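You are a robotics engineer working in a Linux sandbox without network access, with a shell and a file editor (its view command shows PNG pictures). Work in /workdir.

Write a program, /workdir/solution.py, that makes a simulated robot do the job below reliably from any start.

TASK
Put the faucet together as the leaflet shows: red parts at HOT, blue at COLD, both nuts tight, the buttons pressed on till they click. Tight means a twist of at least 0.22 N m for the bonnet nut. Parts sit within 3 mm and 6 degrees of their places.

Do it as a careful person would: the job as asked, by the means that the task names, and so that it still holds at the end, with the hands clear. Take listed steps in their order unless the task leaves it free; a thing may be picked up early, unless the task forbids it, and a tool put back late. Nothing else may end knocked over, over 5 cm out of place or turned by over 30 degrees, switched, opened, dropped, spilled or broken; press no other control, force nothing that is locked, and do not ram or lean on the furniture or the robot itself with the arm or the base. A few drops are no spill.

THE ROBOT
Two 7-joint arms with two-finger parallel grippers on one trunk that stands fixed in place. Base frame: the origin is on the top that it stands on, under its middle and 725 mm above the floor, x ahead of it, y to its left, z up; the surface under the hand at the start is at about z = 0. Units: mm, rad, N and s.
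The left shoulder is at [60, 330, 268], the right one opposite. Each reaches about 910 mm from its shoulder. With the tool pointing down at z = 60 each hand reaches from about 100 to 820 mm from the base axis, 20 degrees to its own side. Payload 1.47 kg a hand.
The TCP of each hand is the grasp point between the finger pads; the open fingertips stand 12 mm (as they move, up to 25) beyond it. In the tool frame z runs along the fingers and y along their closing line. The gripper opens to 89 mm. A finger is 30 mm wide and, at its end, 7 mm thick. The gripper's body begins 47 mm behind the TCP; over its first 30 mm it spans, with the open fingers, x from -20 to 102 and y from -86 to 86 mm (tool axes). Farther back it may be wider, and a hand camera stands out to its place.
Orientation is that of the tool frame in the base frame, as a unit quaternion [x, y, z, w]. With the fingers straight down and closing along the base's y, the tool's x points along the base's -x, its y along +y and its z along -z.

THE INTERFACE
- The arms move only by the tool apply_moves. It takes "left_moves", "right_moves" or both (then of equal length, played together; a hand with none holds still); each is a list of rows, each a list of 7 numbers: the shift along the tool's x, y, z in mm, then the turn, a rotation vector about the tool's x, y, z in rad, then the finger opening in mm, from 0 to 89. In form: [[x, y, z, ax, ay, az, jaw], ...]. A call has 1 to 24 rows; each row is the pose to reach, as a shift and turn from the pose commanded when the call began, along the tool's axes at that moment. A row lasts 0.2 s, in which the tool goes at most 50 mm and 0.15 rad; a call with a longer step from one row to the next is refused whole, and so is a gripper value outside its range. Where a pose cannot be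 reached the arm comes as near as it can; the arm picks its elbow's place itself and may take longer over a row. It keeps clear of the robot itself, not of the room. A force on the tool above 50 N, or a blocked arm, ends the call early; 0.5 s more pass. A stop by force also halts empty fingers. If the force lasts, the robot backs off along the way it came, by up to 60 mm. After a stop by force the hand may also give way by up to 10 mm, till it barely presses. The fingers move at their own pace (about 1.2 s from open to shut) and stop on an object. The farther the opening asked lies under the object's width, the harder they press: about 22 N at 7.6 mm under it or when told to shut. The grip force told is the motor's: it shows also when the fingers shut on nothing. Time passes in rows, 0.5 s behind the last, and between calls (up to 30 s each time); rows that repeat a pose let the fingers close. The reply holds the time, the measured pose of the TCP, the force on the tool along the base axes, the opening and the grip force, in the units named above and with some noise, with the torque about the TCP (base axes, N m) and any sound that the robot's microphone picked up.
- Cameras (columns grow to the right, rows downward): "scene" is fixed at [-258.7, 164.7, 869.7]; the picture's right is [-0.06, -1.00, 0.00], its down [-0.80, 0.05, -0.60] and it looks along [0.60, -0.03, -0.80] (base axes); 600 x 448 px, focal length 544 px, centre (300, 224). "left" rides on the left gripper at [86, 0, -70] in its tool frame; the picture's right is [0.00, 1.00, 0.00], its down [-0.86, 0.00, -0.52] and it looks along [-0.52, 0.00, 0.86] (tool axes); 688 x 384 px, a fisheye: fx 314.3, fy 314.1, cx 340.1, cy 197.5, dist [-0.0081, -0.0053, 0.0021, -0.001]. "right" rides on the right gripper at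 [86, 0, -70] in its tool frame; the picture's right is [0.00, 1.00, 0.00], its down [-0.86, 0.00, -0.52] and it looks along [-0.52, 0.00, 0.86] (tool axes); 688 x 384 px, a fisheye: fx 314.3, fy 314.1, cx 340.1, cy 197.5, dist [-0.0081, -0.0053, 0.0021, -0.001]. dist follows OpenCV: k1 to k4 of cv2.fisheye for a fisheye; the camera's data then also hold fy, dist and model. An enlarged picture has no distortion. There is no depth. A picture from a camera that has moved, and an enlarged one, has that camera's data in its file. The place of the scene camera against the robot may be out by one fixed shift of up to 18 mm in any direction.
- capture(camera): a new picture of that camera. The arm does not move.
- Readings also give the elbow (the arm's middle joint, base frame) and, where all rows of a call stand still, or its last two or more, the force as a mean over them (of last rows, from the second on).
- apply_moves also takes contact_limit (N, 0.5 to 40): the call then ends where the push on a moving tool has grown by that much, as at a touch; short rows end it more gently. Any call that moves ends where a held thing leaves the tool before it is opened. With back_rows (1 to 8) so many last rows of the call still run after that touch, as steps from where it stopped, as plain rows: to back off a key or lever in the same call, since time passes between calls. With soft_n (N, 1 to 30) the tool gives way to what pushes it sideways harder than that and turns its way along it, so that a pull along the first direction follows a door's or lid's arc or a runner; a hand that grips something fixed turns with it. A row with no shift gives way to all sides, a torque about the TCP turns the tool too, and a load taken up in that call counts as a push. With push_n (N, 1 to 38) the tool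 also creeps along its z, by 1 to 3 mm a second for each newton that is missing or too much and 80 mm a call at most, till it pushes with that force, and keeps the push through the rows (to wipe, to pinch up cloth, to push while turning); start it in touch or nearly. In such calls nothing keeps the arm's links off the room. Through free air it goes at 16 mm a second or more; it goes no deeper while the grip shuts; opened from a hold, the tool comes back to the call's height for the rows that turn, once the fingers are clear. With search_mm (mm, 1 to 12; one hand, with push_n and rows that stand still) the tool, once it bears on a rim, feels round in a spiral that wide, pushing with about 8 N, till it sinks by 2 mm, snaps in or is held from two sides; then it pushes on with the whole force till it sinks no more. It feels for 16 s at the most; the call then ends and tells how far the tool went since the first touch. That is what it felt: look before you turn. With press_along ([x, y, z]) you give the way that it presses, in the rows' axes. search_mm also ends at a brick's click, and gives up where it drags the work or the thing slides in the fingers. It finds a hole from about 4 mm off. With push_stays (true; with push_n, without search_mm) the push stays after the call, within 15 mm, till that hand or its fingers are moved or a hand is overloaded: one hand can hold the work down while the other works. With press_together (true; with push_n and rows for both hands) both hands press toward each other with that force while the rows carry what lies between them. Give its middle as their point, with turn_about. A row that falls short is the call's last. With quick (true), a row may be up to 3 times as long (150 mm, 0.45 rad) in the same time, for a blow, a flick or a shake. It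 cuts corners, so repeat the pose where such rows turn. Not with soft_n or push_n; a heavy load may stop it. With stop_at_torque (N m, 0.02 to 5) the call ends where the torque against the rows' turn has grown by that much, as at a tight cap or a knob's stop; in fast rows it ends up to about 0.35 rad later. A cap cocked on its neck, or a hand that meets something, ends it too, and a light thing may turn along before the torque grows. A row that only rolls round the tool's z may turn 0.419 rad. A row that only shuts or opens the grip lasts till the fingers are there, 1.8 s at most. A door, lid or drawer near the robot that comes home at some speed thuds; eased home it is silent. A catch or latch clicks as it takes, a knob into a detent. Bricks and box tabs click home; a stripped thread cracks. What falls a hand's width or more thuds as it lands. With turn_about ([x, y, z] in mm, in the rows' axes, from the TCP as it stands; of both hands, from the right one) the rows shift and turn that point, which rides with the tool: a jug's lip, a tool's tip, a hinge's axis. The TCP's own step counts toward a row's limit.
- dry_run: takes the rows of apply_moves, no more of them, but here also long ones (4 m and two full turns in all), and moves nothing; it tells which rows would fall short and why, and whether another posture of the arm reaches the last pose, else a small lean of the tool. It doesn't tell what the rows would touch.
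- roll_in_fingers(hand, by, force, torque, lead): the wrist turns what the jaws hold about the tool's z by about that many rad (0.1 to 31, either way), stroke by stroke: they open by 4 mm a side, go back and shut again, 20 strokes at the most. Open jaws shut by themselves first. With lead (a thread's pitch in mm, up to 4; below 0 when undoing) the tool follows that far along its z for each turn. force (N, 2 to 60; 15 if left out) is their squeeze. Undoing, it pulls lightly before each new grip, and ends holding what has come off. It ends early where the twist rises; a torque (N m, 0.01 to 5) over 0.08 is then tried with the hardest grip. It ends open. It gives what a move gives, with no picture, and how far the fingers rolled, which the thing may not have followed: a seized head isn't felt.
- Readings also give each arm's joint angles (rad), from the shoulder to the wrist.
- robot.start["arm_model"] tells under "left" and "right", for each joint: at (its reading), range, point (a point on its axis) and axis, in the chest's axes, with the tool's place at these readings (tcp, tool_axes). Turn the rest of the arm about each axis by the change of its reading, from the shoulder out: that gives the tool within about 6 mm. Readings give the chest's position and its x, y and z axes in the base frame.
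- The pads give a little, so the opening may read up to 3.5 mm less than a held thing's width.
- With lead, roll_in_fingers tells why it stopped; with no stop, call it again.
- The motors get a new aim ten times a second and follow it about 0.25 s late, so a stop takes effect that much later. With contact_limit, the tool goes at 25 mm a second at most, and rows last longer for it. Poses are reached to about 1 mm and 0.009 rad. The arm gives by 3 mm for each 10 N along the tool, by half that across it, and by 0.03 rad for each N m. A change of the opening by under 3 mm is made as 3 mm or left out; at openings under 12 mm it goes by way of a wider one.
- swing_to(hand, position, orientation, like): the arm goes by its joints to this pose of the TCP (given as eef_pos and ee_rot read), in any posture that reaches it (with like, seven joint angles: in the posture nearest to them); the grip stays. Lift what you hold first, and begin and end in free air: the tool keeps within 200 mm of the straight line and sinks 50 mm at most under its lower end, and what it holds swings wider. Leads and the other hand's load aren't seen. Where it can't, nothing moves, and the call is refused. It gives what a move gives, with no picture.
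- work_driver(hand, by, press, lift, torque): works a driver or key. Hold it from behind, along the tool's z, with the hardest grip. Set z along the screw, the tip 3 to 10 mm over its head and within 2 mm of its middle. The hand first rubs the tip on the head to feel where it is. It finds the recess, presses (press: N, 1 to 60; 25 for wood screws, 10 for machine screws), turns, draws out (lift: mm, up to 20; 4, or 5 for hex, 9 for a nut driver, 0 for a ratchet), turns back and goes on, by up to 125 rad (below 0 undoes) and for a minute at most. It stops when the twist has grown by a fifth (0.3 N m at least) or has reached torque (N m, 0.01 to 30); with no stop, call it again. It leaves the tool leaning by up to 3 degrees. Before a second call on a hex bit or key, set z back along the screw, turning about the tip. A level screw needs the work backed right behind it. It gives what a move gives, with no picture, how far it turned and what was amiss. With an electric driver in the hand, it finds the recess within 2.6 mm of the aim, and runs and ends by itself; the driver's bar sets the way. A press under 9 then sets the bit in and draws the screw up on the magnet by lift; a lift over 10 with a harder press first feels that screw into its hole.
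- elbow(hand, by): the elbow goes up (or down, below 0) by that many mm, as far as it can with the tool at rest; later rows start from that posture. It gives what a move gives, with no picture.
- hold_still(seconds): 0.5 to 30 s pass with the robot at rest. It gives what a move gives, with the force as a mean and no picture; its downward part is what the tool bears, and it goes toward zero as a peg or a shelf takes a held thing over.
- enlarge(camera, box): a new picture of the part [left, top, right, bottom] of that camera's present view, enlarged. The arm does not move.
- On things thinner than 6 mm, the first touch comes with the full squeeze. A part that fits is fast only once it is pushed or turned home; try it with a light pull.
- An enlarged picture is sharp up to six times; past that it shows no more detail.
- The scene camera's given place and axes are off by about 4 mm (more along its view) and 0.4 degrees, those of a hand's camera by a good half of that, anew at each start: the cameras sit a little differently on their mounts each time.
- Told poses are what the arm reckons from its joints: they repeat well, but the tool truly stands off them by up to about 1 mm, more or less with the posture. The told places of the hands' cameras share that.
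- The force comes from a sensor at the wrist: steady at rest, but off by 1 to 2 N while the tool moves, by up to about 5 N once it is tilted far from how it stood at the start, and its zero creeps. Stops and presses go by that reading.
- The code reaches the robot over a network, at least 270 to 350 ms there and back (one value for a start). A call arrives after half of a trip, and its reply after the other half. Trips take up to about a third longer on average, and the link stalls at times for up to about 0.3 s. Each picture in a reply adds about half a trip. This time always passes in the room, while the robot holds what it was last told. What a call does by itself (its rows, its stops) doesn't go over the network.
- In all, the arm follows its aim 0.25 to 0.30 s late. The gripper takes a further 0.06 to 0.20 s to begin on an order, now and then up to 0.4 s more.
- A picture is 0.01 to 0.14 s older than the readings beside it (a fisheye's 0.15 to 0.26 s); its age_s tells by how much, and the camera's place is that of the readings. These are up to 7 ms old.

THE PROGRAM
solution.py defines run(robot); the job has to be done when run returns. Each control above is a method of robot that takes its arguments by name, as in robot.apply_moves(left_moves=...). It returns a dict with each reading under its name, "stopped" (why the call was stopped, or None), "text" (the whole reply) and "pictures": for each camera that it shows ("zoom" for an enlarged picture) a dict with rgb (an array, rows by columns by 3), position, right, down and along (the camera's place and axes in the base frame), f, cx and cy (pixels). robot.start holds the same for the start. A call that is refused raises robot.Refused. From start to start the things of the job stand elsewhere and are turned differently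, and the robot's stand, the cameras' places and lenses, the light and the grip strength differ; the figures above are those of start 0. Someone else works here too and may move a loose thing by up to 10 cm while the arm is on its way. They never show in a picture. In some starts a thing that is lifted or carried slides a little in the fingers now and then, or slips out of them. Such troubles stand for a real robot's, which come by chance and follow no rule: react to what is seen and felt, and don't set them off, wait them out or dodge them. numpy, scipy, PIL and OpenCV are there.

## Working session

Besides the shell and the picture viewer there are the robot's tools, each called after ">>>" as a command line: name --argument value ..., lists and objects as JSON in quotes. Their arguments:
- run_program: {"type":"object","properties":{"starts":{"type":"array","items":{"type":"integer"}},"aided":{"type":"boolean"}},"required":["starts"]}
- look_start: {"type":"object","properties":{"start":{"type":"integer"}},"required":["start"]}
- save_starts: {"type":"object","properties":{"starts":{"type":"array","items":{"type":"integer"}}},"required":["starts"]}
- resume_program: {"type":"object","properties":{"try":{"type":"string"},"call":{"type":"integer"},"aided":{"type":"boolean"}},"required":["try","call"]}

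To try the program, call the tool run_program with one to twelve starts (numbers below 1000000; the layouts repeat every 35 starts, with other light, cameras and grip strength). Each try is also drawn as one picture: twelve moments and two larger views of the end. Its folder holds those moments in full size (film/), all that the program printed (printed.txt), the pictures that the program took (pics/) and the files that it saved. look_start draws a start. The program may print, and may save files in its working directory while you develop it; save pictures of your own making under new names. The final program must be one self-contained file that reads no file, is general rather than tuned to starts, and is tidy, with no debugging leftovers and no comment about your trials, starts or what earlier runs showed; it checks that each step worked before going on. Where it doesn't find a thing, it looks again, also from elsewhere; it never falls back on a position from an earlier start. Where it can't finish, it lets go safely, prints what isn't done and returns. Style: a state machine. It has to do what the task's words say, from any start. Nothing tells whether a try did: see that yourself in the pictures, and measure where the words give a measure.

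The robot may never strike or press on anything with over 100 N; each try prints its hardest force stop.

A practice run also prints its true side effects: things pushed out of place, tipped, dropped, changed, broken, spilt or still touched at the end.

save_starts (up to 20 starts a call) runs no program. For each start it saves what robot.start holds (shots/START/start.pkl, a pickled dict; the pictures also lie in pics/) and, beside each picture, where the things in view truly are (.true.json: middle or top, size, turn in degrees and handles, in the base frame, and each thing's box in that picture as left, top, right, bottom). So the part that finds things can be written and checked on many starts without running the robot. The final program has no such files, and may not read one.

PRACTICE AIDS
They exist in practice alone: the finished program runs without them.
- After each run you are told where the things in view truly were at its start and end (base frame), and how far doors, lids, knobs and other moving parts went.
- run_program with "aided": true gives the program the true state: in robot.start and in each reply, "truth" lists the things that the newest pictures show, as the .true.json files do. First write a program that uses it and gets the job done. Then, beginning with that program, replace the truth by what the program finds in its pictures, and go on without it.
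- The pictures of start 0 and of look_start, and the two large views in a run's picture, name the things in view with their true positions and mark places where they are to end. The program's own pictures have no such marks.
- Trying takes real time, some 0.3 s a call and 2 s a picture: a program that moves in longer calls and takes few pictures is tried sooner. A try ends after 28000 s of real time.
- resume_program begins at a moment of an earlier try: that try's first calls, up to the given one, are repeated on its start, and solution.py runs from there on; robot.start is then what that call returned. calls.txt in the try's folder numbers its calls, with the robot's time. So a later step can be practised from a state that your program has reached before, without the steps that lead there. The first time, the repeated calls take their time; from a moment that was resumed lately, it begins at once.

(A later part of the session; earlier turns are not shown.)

```bash
cd /workdir/dev; cat p1_geom.py p3_survey.py
```

```text
import contextlib
import copy
import functools
import heapq
import itertools
import math

import cv2
import numpy as np
from scipy import ndimage
from scipy.optimize import least_squares
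from scipy.spatial.transform import Rotation

# --------------------------------------------------------------------------
# Sizes of the things (mm). The faucet's frame lies between its seats, x along the spout.
# --------------------------------------------------------------------------

BOARD_TOP, BOARD_HALF, BOARD_MIDDLE = 40.0, (75.0, 115.0), (25.0, 0.0)
LABEL_AHEAD, LABEL_HALF = 52.0, (12.0, 26.0)
SEAT_OFFSET, SEAT_TOP, SEAT_BORE = 50.8, 80.2, 10.5
ROD_BEHIND, TUBE_TOP = -17.0, 92.0
THREAD_LEAD = 1.5
BLOCK_TOP, BLOCK_HALF, BLOCK_HOLE, BLOCK_ROD = 24.0, (70.0, 55.0), (40.0, -27.0), (0.0, 30.0)
LEAFLET_HALF, LEAFLET_TOP, LEAFLET_LEAN = (96.5, 210.0), 265.0, 134.0

# --------------------------------------------------------------------------
# Geometry (mm and rad; base frame unless told otherwise)
# --------------------------------------------------------------------------

UP = np.array([0.0, 0.0, 1.0])
QUARTER = math.pi / 2


def wrap(angle, period=2 * math.pi):
    return (angle + period / 2) % period - period / 2


def turn(vector):
    """The rotation matrix of a rotation vector."""
    return cv2.Rodrigues(np.asarray(vector, float))[0]


def rotvec(matrix):
    return Rotation.from_matrix(matrix).as_rotvec()


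def spin(angle):
    return turn([0.0, 0.0, angle])


def heading(angle):
    return np.array([math.cos(angle), math.sin(angle), 0.0])


def bearing(vector):
    return math.atan2(vector[1], vector[0])


def unit(vector):
    return vector / np.linalg.norm(vector, axis=-1, keepdims=True)


def at_height(point, z):
    return np.array([point[0], point[1], z], float)


def apart(a, b):
    """The level distance between two points."""
    return math.hypot(a[0] - b[0], a[1] - b[1])


def pointing_down(yaw, pitch=0.0):
    """Tool axes with the camera's side toward yaw; pitch swings the tips that way."""
    return spin(yaw) @ np.diag([1.0, -1.0, -1.0]) @ turn([0.0, pitch, 0.0])


def yaw_of(axes):
    return bearing(axes[:, 1]) + QUARTER


def circle(radius, z, angles):
    angles = np.asarray(angles, float)
    return np.column_stack([radius * np.cos(angles), radius * np.sin(angles),
                            np.full(len(angles), float(z))])


def around(count):
    return np.arange(count) * 2 * math.pi / count


class Pose:
    """A place and a set of axes (the columns of a matrix)."""

    def __init__(self, origin, axes):
        self.origin, self.axes = np.array(origin, float), np.array(axes, float)

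    def world(self, points):
        return self.origin + np.asarray(points, float) @ self.axes.T

    def local(self, points):
        return (np.asarray(points, float) - self.origin) @ self.axes

    def carrying(self, inner):
        return Pose(self.world(inner.origin), self.axes @ inner.axes)

    def inverse(self):
        return Pose(-self.origin @ self.axes, self.axes.T)

    def moved(self, shift):
        return Pose(self.origin + shift, self.axes)

    def turned(self, vector, about):
        rotation = turn(vector)
        return Pose(about + rotation @ (self.origin - about), rotation @ self.axes)

    def angle_to(self, other):
        return np.linalg.norm(rotvec(self.axes.T @ other.axes))

    def distance_to(self, other):
        return np.linalg.norm(self.origin - other.origin)

    def tilt(self):
        return math.acos(np.clip(self.axes[2, 2], -1, 1))


class Frame(Pose):
    """The place and yaw of a thing that stands level."""

    def __init__(self, origin, yaw):
        super().__init__(origin, spin(yaw))
        self.yaw = float(yaw)

    def local_grid(self):
        x, y = np.meshgrid(GRID_X - self.origin[0], GRID_Y - self.origin[1], indexing="ij")
        return x * self.axes[0, 0] + y * self.axes[1, 0], x * self.axes[0, 1] + y * self.axes[1, 1]


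class View:
    """A picture with its camera's pose and lens."""

    def __init__(self, picture, position=None, axes=None):
        self.rgb = np.asarray(picture["rgb"])
        self.position = np.array(picture["position"] if position is None else position, float)
        self.axes = camera_axes(picture) if axes is None else axes
        self.focal = np.array([picture["f"], picture.get("fy", picture["f"])], float)
        self.centre = np.array([picture["cx"], picture["cy"]], float) - 0.5
        self.bend = picture["dist"] if picture.get("model") == "fisheye" else None
        self.size = np.array(self.rgb.shape[1::-1])

    def reduced(self, factor):
        small = copy.copy(self)
        small.size = self.size // factor
        small.rgb = cv2.resize(self.rgb, tuple(small.size.tolist()), interpolation=cv2.INTER_AREA)
        small.focal, small.centre = self.focal / factor, (self.centre + 0.5) / factor - 0.5
        return small

    def _stretch(self, angle):
        return 1 + sum(k * angle ** (2 * i + 2) for i, k in enumerate(self.bend))

    def project(self, points):
        local = (np.asarray(points, float) - self.position) @ self.axes
        side, depth = local[..., :2], local[..., 2:]
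        if self.bend is None:
            return self.centre + self.focal * side / np.maximum(depth, 1e-3)
        radius = np.linalg.norm(side, axis=-1, keepdims=True) + 1e-9
        angle = np.arctan2(radius, depth)
        return self.centre + self.focal * side / radius * angle * self._stretch(np.minimum(angle, 1.4))

    def rays(self, pixels):
        side = (np.asarray(pixels, float) - self.centre) / self.focal
        if self.bend is None:
            depth = np.ones(side.shape[:-1] + (1,))
        else:
            radius = np.linalg.norm(side, axis=-1, keepdims=True) + 1e-9
            angle = radius
            for _ in range(4):
                angle = radius / self._stretch(angle)
            side, depth = side / radius * np.sin(angle), np.cos(angle)
        return unit(np.concatenate([side, depth], -1)) @ self.axes.T

    def on_level(self, pixels, z):
        """Where the rays of these pixels meet the level plane at height z."""
        rays = self.rays(pixels)
        return self.position + rays * (z - self.position[2]) / np.minimum(rays[..., 2:], -0.02)

    def shows(self, pixels, margin=0.0):
        return np.all((pixels >= margin) & (pixels <= self.size - 1 - margin), axis=-1)

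    def scale(self, point):
        """Pixels to the mm at a point."""
        offset = np.asarray(point, float) - self.position
        return self.focal[0] / (offset @ self.axes[:, 2] if self.bend is None else np.linalg.norm(offset))


def camera_axes(picture):
    axes = np.column_stack([picture[key] for key in ("right", "down", "along")])
    return Rotation.from_matrix(axes).as_matrix()


def sample(image, pixels):
    """The image's values at pixel positions of any shape."""
    flat = np.asarray(pixels, np.float32).reshape(-1, 2)
    count = len(flat)
    flat = np.resize(flat, (count // 1024 + 1, 1024, 2))
    values = cv2.remap(image, flat, None, cv2.INTER_LINEAR, borderMode=cv2.BORDER_REPLICATE)
    return values.reshape((-1,) + image.shape[2:])[:count].reshape(np.shape(pixels)[:-1] + image.shape[2:])


# --------------------------------------------------------------------------
# Finding things in wide pictures
# --------------------------------------------------------------------------

CELL = 4.0
GRID_X, GRID_Y = np.arange(-160.0, 1000.0, CELL), np.arange(-760.0, 760.0, CELL)


class Colours:
    """Masks of the job's colours in a view, judged against the grey of the table top."""

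    def __init__(self, view, grey=None):
        self.view = view
        rgb = cv2.GaussianBlur(view.rgb.astype(np.float32), (0, 0), 0.6)
        self.grey = table_grey(rgb[::4, ::4]) if grey is None else grey
        tone = self.grey.mean()
        cast = (self.grey - tone) * np.minimum(1, rgb.mean(-1, keepdims=True) / tone)
        self.level = np.maximum(rgb - cast, 0) / tone
        self.hue, self.chroma, self.value = cv2.split(cv2.cvtColor(self.level, cv2.COLOR_RGB2HSV))
        hue, chroma, value = self.hue, self.chroma, self.value
        self.red = ((hue < 14) | (hue > 335)) & (chroma > 0.42) & (value > 0.4)
        self.blue = (hue > 200) & (hue < 250) & (chroma > 0.42) & (value > 0.4)
        self.brass = (hue > 20) & (hue < 70) & (value > 0.45) & (
            (chroma > 0.55) | ((chroma > 0.25) & (hue > 45) & (value > 2)))
        self.white = (chroma < 0.25) & (value > 1.55)
        self.wood = (hue > 20) & (hue < 60) & (chroma > 0.2) & (value > 1.3)
        self.light = value > 1.55
        self.table = (chroma < 0.3) & (value < 1.55)
        self.seen = cv2.erode(cv2.dilate((value > 0.42).astype(np.uint8), np.ones((9, 9))), np.ones((17, 17))) > 0


def table_grey(rgb):
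    pixels = rgb.reshape(-1, 3).astype(np.float32)
    top, low = pixels.max(1), pixels.min(1)
    plain = pixels[(low > 24) & (top < 150) & (top - low < 0.3 * top)]
    return np.median(plain, 0).astype(np.float32) if len(plain) > 50 else np.full(3, 85, np.float32)


def plan_view(looks, mask, z, blend=np.nanmean):
    """A map of the level z: in how many of the views a mask holds there; nan where none sees."""
    points = np.dstack([*np.meshgrid(GRID_X, GRID_Y, indexing="ij"), np.full((len(GRID_X), len(GRID_Y)), z)])
    layers = []
    for look in looks:
        pixels = look.view.project(points)
        layer = sample(mask(look).astype(np.float32), pixels)
        layer[~(look.view.shows(pixels) & (sample(look.seen.astype(np.uint8), pixels) > 0))] = np.nan
        layers.append(layer)
    layers = np.array(layers)
    unseen = np.isnan(layers).all(0)
    layers[:, unseen] = 0
    return np.where(unseen, np.nan, blend(layers, axis=0))


def best_placing(terms, yaws, extent, allowed=None):
    """The score, place and yaw at which a pattern suits the maps best.

    Each term is (map, zone, weight); zone(x, y) tells which points of the thing's
    own frame belong to it."""
    steps = np.arange(-int(extent / CELL), int(extent / CELL) + 1) * CELL
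    dx, dy = np.meshgrid(steps, steps, indexing="ij")
    maps = [np.nan_to_num(chart, nan=0.4).astype(np.float32) for chart, _, _ in terms]
    best = (-np.inf, None, None)
    for yaw in yaws:
        x, y = dx * math.cos(yaw) + dy * math.sin(yaw), dy * math.cos(yaw) - dx * math.sin(yaw)
        score = 0.0
        for chart, (_, zone, weight) in zip(maps, terms):
            kernel = zone(x, y).astype(np.float32)
            score = score + weight * cv2.filter2D(chart, -1, kernel / kernel.sum(), borderType=cv2.BORDER_CONSTANT)
        if allowed is not None:
            score = np.where(allowed, score, -np.inf)
        i, j = np.unravel_index(np.argmax(score), score.shape)
        if score[i, j] > best[0]:
            best = (float(score[i, j]), np.array([GRID_X[i], GRID_Y[j], 0.0]), yaw)
    return best


def find_placing(terms, yaws, extent, allowed=None):
    step = yaws[1] - yaws[0]
    _, _, yaw = best_placing(terms, yaws, extent, allowed)
    score, place, yaw = best_placing(terms, yaw + step * np.linspace(-0.75, 0.75, 7), extent, allowed)
    return score, Frame(place, yaw)


def within(x, y, half, middle=(0.0, 0.0), grow=0.0):
    return (np.abs(x - middle[0]) < half[0] + grow) & (np.abs(y - middle[1]) < half[1] + grow)


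def near(point, radius):
    return np.hypot(GRID_X[:, None] - point[0], GRID_Y[None, :] - point[1]) < radius


def find_faucet(looks):
    """The faucet's frame and the side (1 or -1, along its y) that is labelled HOT."""
    light = plan_view(looks, lambda c: c.light, BOARD_TOP)
    labels = {colour: plan_view(looks, mask, BOARD_TOP) for colour, mask in (
        ("red", lambda c: c.light & (c.level[..., 0] > 1.2 * c.level[..., 1]) & ((c.hue < 20) | (c.hue > 320))),
        ("blue", lambda c: c.level[..., 2] > 1.08 * c.level[..., 0]))}
    seats = plan_view(looks, lambda c: c.brass, SEAT_TOP)

    def board(x, y, grow):
        return within(x, y, BOARD_HALF, BOARD_MIDDLE, grow)

    score, frame = find_placing([
        (light, lambda x, y: board(x, y, 0) & ~board(x, y, -16), 1.0),
        (light, lambda x, y: board(x, y, 16) & ~board(x, y, 0), -1.0),
        (light, lambda x, y: board(x, y, 0), 0.5),
        (seats, lambda x, y: np.abs(np.hypot(x, np.abs(y) - SEAT_OFFSET) - 13) < 4, 0.5),
    ], around(45), 175)
    if score < 1.0:
        return None
    evidence = 0.0
    for side in (1, -1):
        x, y = frame.local_grid()
        zone = within(x, y, LABEL_HALF, (LABEL_AHEAD, side * SEAT_OFFSET))
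        evidence += side * np.nansum((labels["red"] - labels["blue"])[zone])
    return frame, 1 if evidence > 0 else -1


def find_block(looks, allowed):
    light = plan_view(looks, lambda c: c.light, BLOCK_TOP)
    wood = plan_view(looks, lambda c: c.wood, BLOCK_TOP, np.nanmax)

    def block(x, y, grow):
        return within(x, y, BLOCK_HALF, grow=grow)

    score, frame = find_placing([
        (wood, lambda x, y: block(x, y, 0), 0.3),
        (light, lambda x, y: block(x, y, 0), 0.5),
        (light, lambda x, y: block(x, y, 0) & ~block(x, y, -12), 0.5),
        (light, lambda x, y: block(x, y, 14) & ~block(x, y, 0), -1.0),
        (light, lambda x, y: np.hypot(np.abs(x) - BLOCK_HOLE[0], y - BLOCK_HOLE[1]) < 9, -0.3),
    ], around(45), 110, allowed)
    return frame if score > 0.6 else None


def find_leaflet(looks, faucet):
    """The frame of the leaflet's stand; its x points the way that the page faces."""
    light = plan_view(looks, lambda c: ~c.table, 0.0, np.nanmin)
    depth, half = LEAFLET_HALF

    def front(x, y, grow):
        return within(x, y, (depth / 2, half), (depth / 2, 0), grow)

    x, y = faucet.local_grid()
    score, frame = find_placing([
        (light, lambda x, y: front(x, y, 0) & (x > depth - 20), 1.0),
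        (light, lambda x, y: front(x, y, 16) & (x > depth) & (np.abs(y) < half), -1.0),
        (light, lambda x, y: front(x, y, 0) & (np.abs(y) > half - 24), 0.5),
        (light, lambda x, y: front(x, y, 24) & (np.abs(y) > half), -0.5),
    ], faucet.yaw + np.radians(np.arange(-48, 49, 6)), 270, (x < -100) & (np.hypot(x, y) < 520))
    return frame if score > 0.6 else None
```

```bash
cd /workdir/dev; cat p4_parts.py
```

```text
# --------------------------------------------------------------------------
# The parts' shapes. A part's frame has its origin in the middle of its foot and z along its axis.
# --------------------------------------------------------------------------

def lathe(*profile, sides=28):
    """Points of a convex body of revolution, from (radius, z) pairs."""
    return np.vstack([circle(radius, z, around(sides)) for radius, z in profile])


def cuboid(low, high):
    return np.array([[x, y, z] for x in (low[0], high[0]) for y in (low[1], high[1])
                     for z in (low[2], high[2])], float)


def square(half, z):
    return circle(half * math.sqrt(2), z, around(4) + QUARTER / 2)


def handle_arms():
    level = turn([0.0, QUARTER, 0.0])
    pieces = (lathe((4.8, 9), (4.8, 17), sides=12), lathe((4.8, 17), (6.9, 21), (6.9, 25.2), (3.4, 28), sides=12))
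    return [("white", (piece @ level.T + 15.0 * UP) @ spin(yaw).T) for yaw in around(4) for piece in pieces]


class Shape:
    """Convex pieces as (colour, points), and flat faces as (colour, points, 1 or -1 for the side that shows).

    Rests are the ways in which it can lie, as (tilt, turn about its own axis); period is the
    turn after which it looks the same, 0 if it is round."""

    def __init__(self, pieces, faces=(), rests=(), period=0.0):
        self.pieces, self.faces, self.period = pieces, faces, period
        self.rests = [(0.0, 0.0)] + [tuple(np.radians(rest)) for rest in rests]
        self.points = np.vstack([points for _, points in pieces])
        self.height = self.points[:, 2].max()
        self.radius = np.hypot(self.points[:, 0], self.points[:, 1]).max()
        self.middle = self.height / 2 * UP
        self.size = np.linalg.norm(self.points - self.middle, axis=1).max()
        self.colours = {colour for colour, _ in pieces}

    def resting(self, axes, place):
        """Its pose with these axes and its middle over the place, on the level of that place."""
        offset = axes @ self.middle
        return Pose(place - at_height(offset, (self.points @ axes[2]).min()), axes)


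ROD_PIECES = [("metal", lathe((2.1, 0), (2.1, 62), sides=12)),
              ("metal", lathe((2.1, 62), (6.8, 66.5), (6.9, 76.5), (4.6, 80)))]
SHAPES = {
    "cartridge": Shape(
        [("white", lathe((9.0, 0), (10.0, 1.5), (10.0, 20.5))),
         ("white", lathe((10.0, 20.5), (10.0, 24))),
         ("paint", cuboid((-2.5, 10, 20.5), (2.5, 13.7, 24))),
         ("paint", cuboid((-2.5, -13.7, 20.5), (2.5, -10, 24))),
         ("paint", lathe((13.9, 24), (13.9, 26.5))),
         ("paint", lathe((9.6, 26.5), (9.6, 38.5), (8.6, 39.5))),
         ("brass", np.vstack([square(4, 39.5), square(4, 66.5), square(3, 69)]))],
        [("brass", square(3, 69), 1)],
        [(102, 0), (102, 90), (81, 0), (81, 90)], math.pi),
    "nut": Shape(
        [("brass", lathe((19.3, 0), (19.2, 11.5), (19.0, 14.3)))],
        [("brass", lathe((18.7, 14.4)), 1), ("hole", lathe((10.5, 14.4)), 1),
         ("brass", lathe((16.0, 0)), -1), ("hole", lathe((10.5, 12.3)), -1)],
        [(180, 0), (90, 0)]),
    "handle": Shape(
        [("white", lathe((12.0, 0), (11.9, 23.5), (11.3, 24)))] + handle_arms(),
        [("hole", square(4.3, 24), 1), ("hole", square(4.3, 0), -1)],
        [(180, 0), (48, 45), (101, 45), (90, 0)], QUARTER),
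    "button": Shape(
        [("paint", lathe((9.4, 0), (9.3, 9.8), (7.3, 12.3)))],
        [("letter", lathe((5.5, 12.3)), 1)],
        [(180, 0), (90, 0)]),
    "rod": Shape(ROD_PIECES, rests=[(86, 0)]),
    "rod in sleeve": Shape([("brass", lathe((6.0, 19), (6.0, 35)))] + [("metal", lathe((2.1, 35), (2.1, 62)))] + ROD_PIECES[1:]),
}


# --------------------------------------------------------------------------
# Fitting a shape to an enlarged picture: coarsely by colours and edges, then finely by edges
# --------------------------------------------------------------------------

def fill_hull(canvas, pixels, value):
    hull = cv2.convexHull(np.round(np.clip(pixels, -2000, 4000) * 16).astype(np.int32))
    cv2.fillConvexPoly(canvas, hull, value, cv2.LINE_8, 4)


def render(shape, pose, view):
    """The pieces and faces that show, from far to near, and a picture of their numbers (from 1)."""
    eye = pose.local(view.position)

    def depth(piece):
        middle = piece[1].mean(0)
        return round(abs(middle[2] - eye[2]), 1), np.linalg.norm(middle - eye)

    layers = sorted(shape.pieces, key=depth, reverse=True)
    layers += [(colour, points) for colour, points, side in shape.faces
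               if side * unit(eye - points[0])[2] > (0.6 if side < 0 < points[0, 2] else 0)]
    canvas = np.zeros(view.rgb.shape[:2], np.uint8)
    for number, (_, points) in enumerate(layers, 1):
        fill_hull(canvas, view.project(pose.world(points)), number)
    return layers, canvas


def colours_of(layers, numbers):
    return np.array([""] + [colour for colour, _ in layers])[numbers]


def outline(shape, pose, view):
    """Points on the part's visible edges, with the edges' outward normals in the picture."""
    layers, canvas = render(shape, pose, view)
    spacing = max(3.0, 0.7 * view.scale(pose.origin))
    found, normals = [np.zeros((0, 3))], [np.zeros((0, 2))]
    for number, (colour, points) in enumerate(layers, 1):
        world = pose.world(points)
        pixels = view.project(world)
        corners = cv2.convexHull(pixels.astype(np.float32), returnPoints=False).ravel()
        ring = np.append(corners, corners[0])
        length = np.append(0, np.cumsum(np.linalg.norm(np.diff(pixels[ring], axis=0), axis=1)))
        marks = np.arange(spacing / 2, min(length[-1], 4000), spacing)
        if colour == "letter" or not len(marks):
            continue
        side = np.searchsorted(length, marks) - 1
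        share = ((marks - length[side]) / (length[side + 1] - length[side]))[:, None]
        spots = world[ring[side]] * (1 - share) + world[ring[side + 1]] * share
        outward = unit((pixels[ring[side + 1]] - pixels[ring[side]])[:, ::-1] * [1, -1])
        at = view.project(spots)
        inner, outer = (canvas[tuple(np.clip(np.round(at + step * outward), 0, view.size - 1).astype(int).T[::-1])]
                        for step in (-2, 2))
        shows = view.shows(at, 8) & (inner == number) & (outer < number)
        if number <= len(shape.pieces):
            shows &= colours_of(layers, outer) != colour
        found.append(spots[shows])
        normals.append(outward[shows])
    return np.vstack(found), np.vstack(normals)


def ramp(values, middle, width):
    return np.clip((values - middle) / width, -1, 1)


def evidence(view, paint, fingers, wood):
    """For each colour of the shapes, how much each pixel speaks for it (1) or against it (-1)."""
    colours = Colours(view, table_grey(view.rgb[~fingers]))
    red, green, blue = cv2.split(colours.level)
    value = colours.value
    warmth = (red - blue) / (red + 0.15)
    dazzle = ramp(view.rgb[..., 1].astype(np.float32), 238, 12)
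    glare = np.minimum(np.maximum(dazzle, ramp(value, 2.4, 0.4)), ramp(green - blue, 0.08 * value, 0.1))
    white = np.minimum(np.maximum(ramp(value, 1.3, 0.3), -0.6), -ramp(colours.chroma, 0.33, 0.1))
    brass = np.maximum(np.minimum(ramp(warmth, 0.42, 0.12), ramp(green - blue, 0.2 * (red - blue), 0.05)), glare)
    tint = (red - 1.3 * np.maximum(green, blue)) / (red + 0.15) if paint == "red" else (
        (blue - 0.5 * (red + green)) / (blue + 0.15) - 0.1)
    metal = 0.6 * np.maximum(ramp(value, 1.25, 0.2), -0.3 * ramp(value, 0.6, 0.3).clip(0))
    white, metal = np.where(wood, np.minimum(white, 0.25), white), np.where(wood, 0, metal)
    brass = np.where(wood, np.minimum(brass, np.maximum(ramp(colours.chroma, 0.55, 0.1), -0.3)), brass)
    brass = np.maximum(brass, -np.clip(np.minimum((value - 0.3) / 0.4, -dazzle), 0, 1))
    maps = {"white": white, "brass": brass, "metal": metal,
            "paint": ramp(tint, 0.15, 0.1), "hole": -0.5 * np.maximum(white, brass), "letter": np.full_like(value, 0.3)}
    return {name: np.where(fingers & (value < 0.5), 0, chart).astype(np.float32) for name, chart in maps.items()}


def grain(image):
    """The edges of a picture with several channels: two channels for their direction, and their strength."""
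    x, y = (np.atleast_3d(cv2.Sobel(image, cv2.CV_32F, *order, scale=0.125)) for order in ((1, 0), (0, 1)))
    return np.dstack([(x * x - y * y).sum(2), (2 * x * y).sum(2)]), (x * x + y * y).sum(2)[..., None]


def freedom(shift=(0, 0, 0), rotation=(0, 0, 0)):
    return np.concatenate([shift, rotation])


class Match:
    """A shape's pose in a picture, with how well its edges, its colours and its surroundings agree."""

    def __init__(self, shape, pose, support=0.0, filled=-1.0, alone=-1.0, shown=0.0):
        self.shape, self.pose, self.support, self.filled, self.alone = shape, pose, support, filled, alone
        self.score = support * (0.7 + 0.3 * shown) + 0.35 * filled + 0.25 * alone

    def credible(self):
        if "metal" in self.shape.colours:
            return self.support > 0.55 and self.filled > 0
        return self.support > 0.45 and self.filled > 0.2 and self.alone > 0.2

    def __str__(self):  #dev
        return "[%s tilt %.0f yaw %.1f sup %.2f fill %.2f alone %.2f]" % (self.pose.world(self.shape.middle).round(1), math.degrees(self.pose.tilt()), math.degrees(bearing(self.pose.axes[:, 0])), self.support, self.filled, self.alone)  #dev


class Closeup:
    """An enlarged view in which to fit shapes.

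    fingers, wood and known are masks of the fingers, of the board and block, and of things that are
    not sought; screens is the room whose solids may stand between the camera and a part."""

    def __init__(self, view, paint, fingers, wood, known, screens):
        self.view, self.small, self.fingers, self.screens = view, view.reduced(4), fingers, screens
        self.logs = np.log(cv2.GaussianBlur(view.rgb.astype(np.float32), (0, 0), 1.2) + 14)
        size = tuple(self.small.size.tolist())
        fingers, wood, known = (cv2.resize(mask.astype(np.uint8), size) > 0 for mask in (fingers, wood, known))
        direction, strength = grain(np.log(self.small.rgb.astype(np.float32) + 14))
        self.maps = evidence(self.small, paint, fingers, wood)
        self.maps["edges"] = cv2.GaussianBlur(direction / (strength + 0.004), (0, 0), 0.6)
        for chart in self.maps.values():
            chart[known] = np.minimum(chart[known], 0) * (chart.ndim == 2)

    def slide(self, shape, pose, normal, reach):
        """The best score and pose when the part slides by up to reach in the plane with that normal."""
        view, middle = self.small, pose.world(shape.middle)
        layers, canvas = render(shape, pose, view)
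        left, top, width, height = cv2.boundingRect(cv2.dilate(canvas, np.ones((5, 5))))
        if width == 0:
            return -np.inf, pose
        names = colours_of(layers, canvas[top:top + height, left:left + width])
        scale = view.scale(middle)
        patterns = {colour: (names == colour).astype(np.float32) / scale ** 2 for colour, _ in layers}
        direction, strength = grain(cv2.GaussianBlur(np.dstack([names == colour for colour in {"", *shape.colours}]).astype(np.float32), (0, 0), 0.7))
        patterns["edges"] = 4 * direction / np.sqrt(2 * strength + 1e-6) / scale
        pad, score = max(1, int(reach * scale)), 0.0
        for name, pattern in patterns.items():
            area = cv2.copyMakeBorder(self.maps[name], *[pad] * 4, cv2.BORDER_CONSTANT)
            area = area[top:top + height + 2 * pad, left:left + width + 2 * pad]
            score = score + cv2.matchTemplate(area, pattern.astype(np.float32), cv2.TM_CCORR)
        row, column = np.unravel_index(np.argmax(score), score.shape)
        ray = view.rays(view.project(middle) + [column - pad, row - pad])
        found = view.position + ray * ((middle - view.position) @ normal) / (ray @ normal)
        return score[row, column], pose.moved(found - middle)

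    def in_sight(self, points):
        """Which points neither the fingers nor the furniture hide."""
        sight = points[:, None] + unit(self.view.position - points)[:, None] * np.geomspace(5, 120, 12)[:, None]
        screened = self.screens.distances(sight.reshape(-1, 3)).reshape(len(points), 12).min(1) < -2
        return ~screened & (sample(self.fingers, self.view.project(points)) == 0)

    def refine(self, shape, pose, freedoms, visible=None):
        """The match at which the part's edges lie on the picture's.

        Each freedom is (shift, turn about the part's middle) of the size that is to be expected."""
        view, freedoms = self.view, np.array(freedoms, float)
        total, support = np.zeros(len(freedoms)), 0.0
        for reach in (2.0, 1.0, 0.8):
            points, normals = outline(shape, pose, view)
            shown = (visible or self.in_sight)(points)
            if shown.sum() < 20:
                return Match(shape, pose)
            points, normals, middle = points[shown], normals[shown], pose.world(shape.middle)
            scale, pixels = view.scale(middle), view.project(points)
            steps = np.arange(-reach - 0.2, reach + 0.21, 0.1)
            profile = sample(self.logs, pixels[:, None] + normals[:, None] * steps[:, None] * scale)
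            slope = np.linalg.norm(profile[:, 4:] - profile[:, :-4], axis=2)
            peaks = np.where(slope >= ndimage.maximum_filter1d(slope, 5, axis=1), slope, 0)
            peaks[:, [0, -1]] = 0
            strength = np.clip(peaks - 0.06, 0, 0.5)
            nudged = [points + 0.01 * (free[:3] + np.cross(free[3:], points - middle)) for free in freedoms]
            motion = np.sum((view.project(nudged) - pixels) * normals, 2).T / (0.01 * scale)
            change = np.zeros(len(freedoms))
            for blur in np.geomspace(0.6 * reach, 0.25, 14):
                pull = strength * np.exp(-0.5 * ((steps[2:-2] - (motion @ change)[:, None]) / blur) ** 2)
                weight = pull.sum(1)
                target = pull @ steps[2:-2] / (weight + 1e-9)
                trust = weight / (weight + 0.08)
                change = np.linalg.solve(motion.T @ (motion * trust[:, None]) + np.eye(len(freedoms)),
                                         motion.T @ (trust * target) - total)
            total += change
            step = change @ freedoms
            pose = pose.turned(step[3:], middle).moved(step[:3])
            support = np.sum(weight > 0.03) / max(len(points), 0.6 * len(shown))
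        return Match(shape, pose, support, *self.colouring(shape, pose), shown.mean())

    def colouring(self, shape, pose):
        """How well the colours fill the part's outline, and whether they end there (both at most 1)."""
        layers, canvas = render(shape, pose, self.small)
        names = colours_of(layers, canvas)
        inside = np.concatenate([self.maps[colour][names == colour] for colour in shape.colours])
        gap = cv2.distanceTransform((canvas == 0).astype(np.uint8), cv2.DIST_L2, 3) / self.small.scale(pose.origin)
        outside = np.max([self.maps[colour] for colour in shape.colours], 0)[(gap > 1.5) & (gap < 5)]
        if not len(inside) or not len(outside):
            return -1.0, -1.0
        return inside.sum() / (np.abs(inside).sum() + 0.1 * len(inside)), 1 - 2 * np.mean(outside > 0.3)

    def fit_resting(self, shape, place, rests, reach, former=None):
        """The best match of a part that rests near the place, on the level of that place."""
        starts = [] if former is None else [former, self.slide(shape, former, UP, reach)[1]]
        for tilt, roll in rests:
            lying = math.sin(tilt) > 0.01
            span = 2 * math.pi if lying else shape.period
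            axes = turn([0.0, tilt, 0.0]) @ spin(roll)
            trials = [self.slide(shape, shape.resting(spin(yaw) @ axes, place), UP, reach)
                      for yaw in np.arange(0, span + 1e-6, math.radians(12))[:-1 if span else 1]]
            for _, pose in sorted(trials, key=lambda trial: -trial[0])[:3 if "metal" in shape.colours else 1]:
                nearby = [self.slide(shape, pose.turned(change * UP, pose.world(shape.middle)), UP, 4)
                          for change in (np.radians([-8, -4, 0, 4, 8]) if span else [0.0])]
                starts.append(max(nearby, key=lambda trial: trial[0])[1])
        matches = []
        for pose in starts:
            free, axis = [freedom((2, 0, 0)), freedom((0, 2, 0))], pose.axes[:, 2]
            if shape.period or math.sin(pose.tilt()) > 0.01:
                free.append(freedom(rotation=0.2 * UP))
            if shape.period == math.pi and math.sin(pose.tilt()) > 0.5:
                free += [freedom(rotation=0.06 * np.cross(UP, axis)), freedom(rotation=0.2 * axis)]
            matches.append(self.refine(shape, pose, free))
        return max(matches, key=lambda match: match.score)

    def fit_leaning(self, shape, middle, reach):
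        """The best match of a part that lies any way round near that middle."""
        rolls = np.arange(3) * QUARTER / 3 if shape.period == QUARTER else [0.0]
        trials = []
        for tilt, roll in itertools.product(np.radians(np.arange(10, 180, 20)), rolls):
            for yaw in around(round(22 * math.sin(tilt))):
                axes = spin(yaw) @ turn([0.0, tilt, 0.0]) @ spin(roll)
                trials.append(self.slide(shape, Pose(middle - axes @ shape.middle, axes), UP, reach))
        depth = unit(middle - self.view.position)
        free = [*(freedom(2 * axis) for axis in np.eye(3)), freedom(10 * depth)]
        matches = []
        for _, pose in sorted(trials, key=lambda trial: -trial[0])[:8]:
            for _ in range(2):
                turns = [freedom(rotation=0.2 * axis) for axis in pose.axes.T[:3 if shape.period else 2]]
                matches.append(self.refine(shape, pose, free + turns))
                pose = matches[-1].pose
        return max(matches, key=lambda match: match.score)

    def fit_gripped(self, shape, tool, width, pose, freedoms=None):
        """The match of a part between the pads; unless told otherwise it may only be off across them."""
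        across, closing, _ = tool.axes.T
        freedoms = [*(freedoms or [freedom(1.5 * across)]), freedom(0.6 * closing),
                    freedom(rotation=0.05 * (shape.period == QUARTER) * pose.axes[:, 2])]

        def visible(points):
            between = np.abs(tool.local(points)[:, 1]) < width / 2 - 0.5
            return between | (sample(self.fingers, self.view.project(points)) == 0)

        return self.refine(shape, pose, freedoms, visible)

    def fit_carried(self, shape, tool, width, former, pivot, stiffness):
        """The pose of a part that may have sagged, or slid any way, from its former pose between the pads.

        The less likely a slide, the better it has to fit; stiffness is that doubt for each rad of tilt."""
        across, closing, along = tool.axes.T
        steady = self.fit_gripped(shape, tool, width, former)
        drift = steady.pose.distance_to(former)
        note("steady", steady.support, (steady.pose.origin - former.origin) @ tool.axes)  #dev
        if steady.support > 0.75 and drift < 1.5:
            return steady.pose
        options = [(steady, 0.05 * max(0.0, drift - 1.5))]
        options += [(self.fit_gripped(shape, tool, width, former.moved(-depth * UP), [freedom(2 * UP)]), 0.03)
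                    for depth in (2, 5, 8)]
        tilting = freedom(np.cross(0.1 * closing, former.world(shape.middle) - pivot), 0.1 * closing)
        starts = [former.turned(tilt * closing, pivot).moved(-depth * UP)
                  for tilt in np.radians(np.arange(-48, 49, 4)) for depth in np.arange(-3, 17, 1.5)]
        trials = [(self.slide(shape, start, along, 1)[0], start) for start in starts]
        for _, start in [(0, former), *sorted(trials, key=lambda trial: -trial[0])[:5]]:
            options.append((self.fit_gripped(shape, tool, width, start, [freedom(3 * UP), tilting]), 0.05))
        trials = [self.slide(shape, start, along, 12) for start in starts[::3]]
        for _, start in sorted(trials, key=lambda trial: -trial[0])[:4]:
            free = [freedom(3 * across), freedom(3 * along), tilting]
            options.append((self.fit_gripped(shape, tool, width, start, free), 0.15))
        options = [(match.support + 0.1 * match.filled - doubt - stiffness * match.pose.angle_to(former), match)
                   for match, doubt in options if match.support > 0.55]
        for score, match in options: note("   option", score, match, (match.pose.world(former.local(pivot)) - pivot) @ tool.axes)  #dev
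        return max(options, key=lambda option: option[0])[1].pose if options else former

    def by_lugs(self, shape, pose):
        """A cartridge's pose, or that pose a quarter turn on if the colour of the lugs speaks for it."""
        other = pose.turned(QUARTER * pose.axes[:, 2], pose.origin)
        painted = [colours_of(*render(shape, option, self.small)) == "paint" for option in (pose, other)]
        lead = np.sum(self.maps["paint"] * (painted[1].astype(float) - painted[0]))
        note("lugs", lead / self.small.scale(pose.origin) ** 2)  #dev
        return other if lead > self.small.scale(pose.origin) ** 2 else pose


def letter_h(right, up):
    return (np.abs(right) < 3.85) & (np.abs(up) < 4.4) & ((np.abs(right) > 1.95) | (np.abs(up) < 0.8))


def letter_c(right, up):
    ring = (np.hypot(right / 4.2, up / 4.5) < 1) & (np.hypot(right / 2.35, up / 3.0) > 1)
    return ring & (np.abs(up - 0.15) > 0.4 * right + 0.45 * np.sign(right))


def read_letter(view, top, paint):
    """The yaw from which the letter on a button's top reads upright, or None if it shows no letter."""
    def disc(radius, step):
        x, y = np.meshgrid(*[np.arange(-radius, radius + step / 2, step)] * 2)
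        return np.dstack([x, y, 0 * x])[np.hypot(x, y) <= radius]

    def standard(rows):
        return unit(rows - rows.mean(1, keepdims=True) + 1e-9)

    spots, yaws, letter = disc(6.0, 0.2), around(360), letter_h if paint == "red" else letter_c
    rgb = sample(view.rgb.astype(np.float32), view.project(top + disc(2.0, 0.2)[:, None] + spots))
    patterns = np.array([letter(spots @ heading(yaw + QUARTER), -spots @ heading(yaw)) for yaw in yaws], float)
    fits = (standard(rgb.min(-1) / (rgb.max(-1) + 8)) @ standard(patterns).T).max(0)
    note("letter", paint, fits.max(), np.degrees(yaws[np.argmax(fits)]))  #dev
    return yaws[np.argmax(fits)] if fits.max() > 0.6 else None


def find_bore(view, guess, yaw):
    """The middle of a seat's dark opening near the guess, or None."""
    rgb = cv2.GaussianBlur(view.rgb.astype(np.float32), (0, 0), 1.0)
    glow = np.sqrt(np.maximum(rgb[..., 0] - 0.5 * rgb[..., 2], 0) + 6)
    angles = around(90)
    spokes = circle(1.0, 0.0, yaw + angles[np.abs(np.sin(angles)) > 0.4])
    steps = np.arange(-11, 11.1, 0.5)
    middles = guess + np.dstack([*np.meshgrid(steps, steps), np.zeros((len(steps), len(steps)))]).reshape(-1, 3)
    inner, outer = (sample(glow, view.project(middles[:, None] + r * spokes)) for r in (SEAT_BORE - 1, SEAT_BORE + 1))
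    middle = middles[np.argmax(np.minimum(outer - inner, 4).mean(1))]
    radii = SEAT_BORE + np.arange(-1.5, 1.51, 0.1)
    for _ in range(2):
        slope = np.gradient(sample(glow, view.project(middle + spokes[:, None] * radii[:, None])), axis=1)
        peak = np.maximum(slope - 0.6 * slope.max(1, keepdims=True), 0) + 1e-9
        edge = peak @ radii / peak.sum(1)
        fit = least_squares(lambda p: spokes[:, :2] @ p[:2] + p[2] - edge, [0, 0, SEAT_BORE], loss="cauchy", f_scale=0.1)
        middle = middle + [fit.x[0], fit.x[1], 0]
    note("bore", fit.x[2], np.mean(np.abs(fit.fun) < 0.3))  #dev
    return middle if np.mean(np.abs(fit.fun) < 0.3) > 0.55 and abs(fit.x[2] - SEAT_BORE) < 0.8 else None
```

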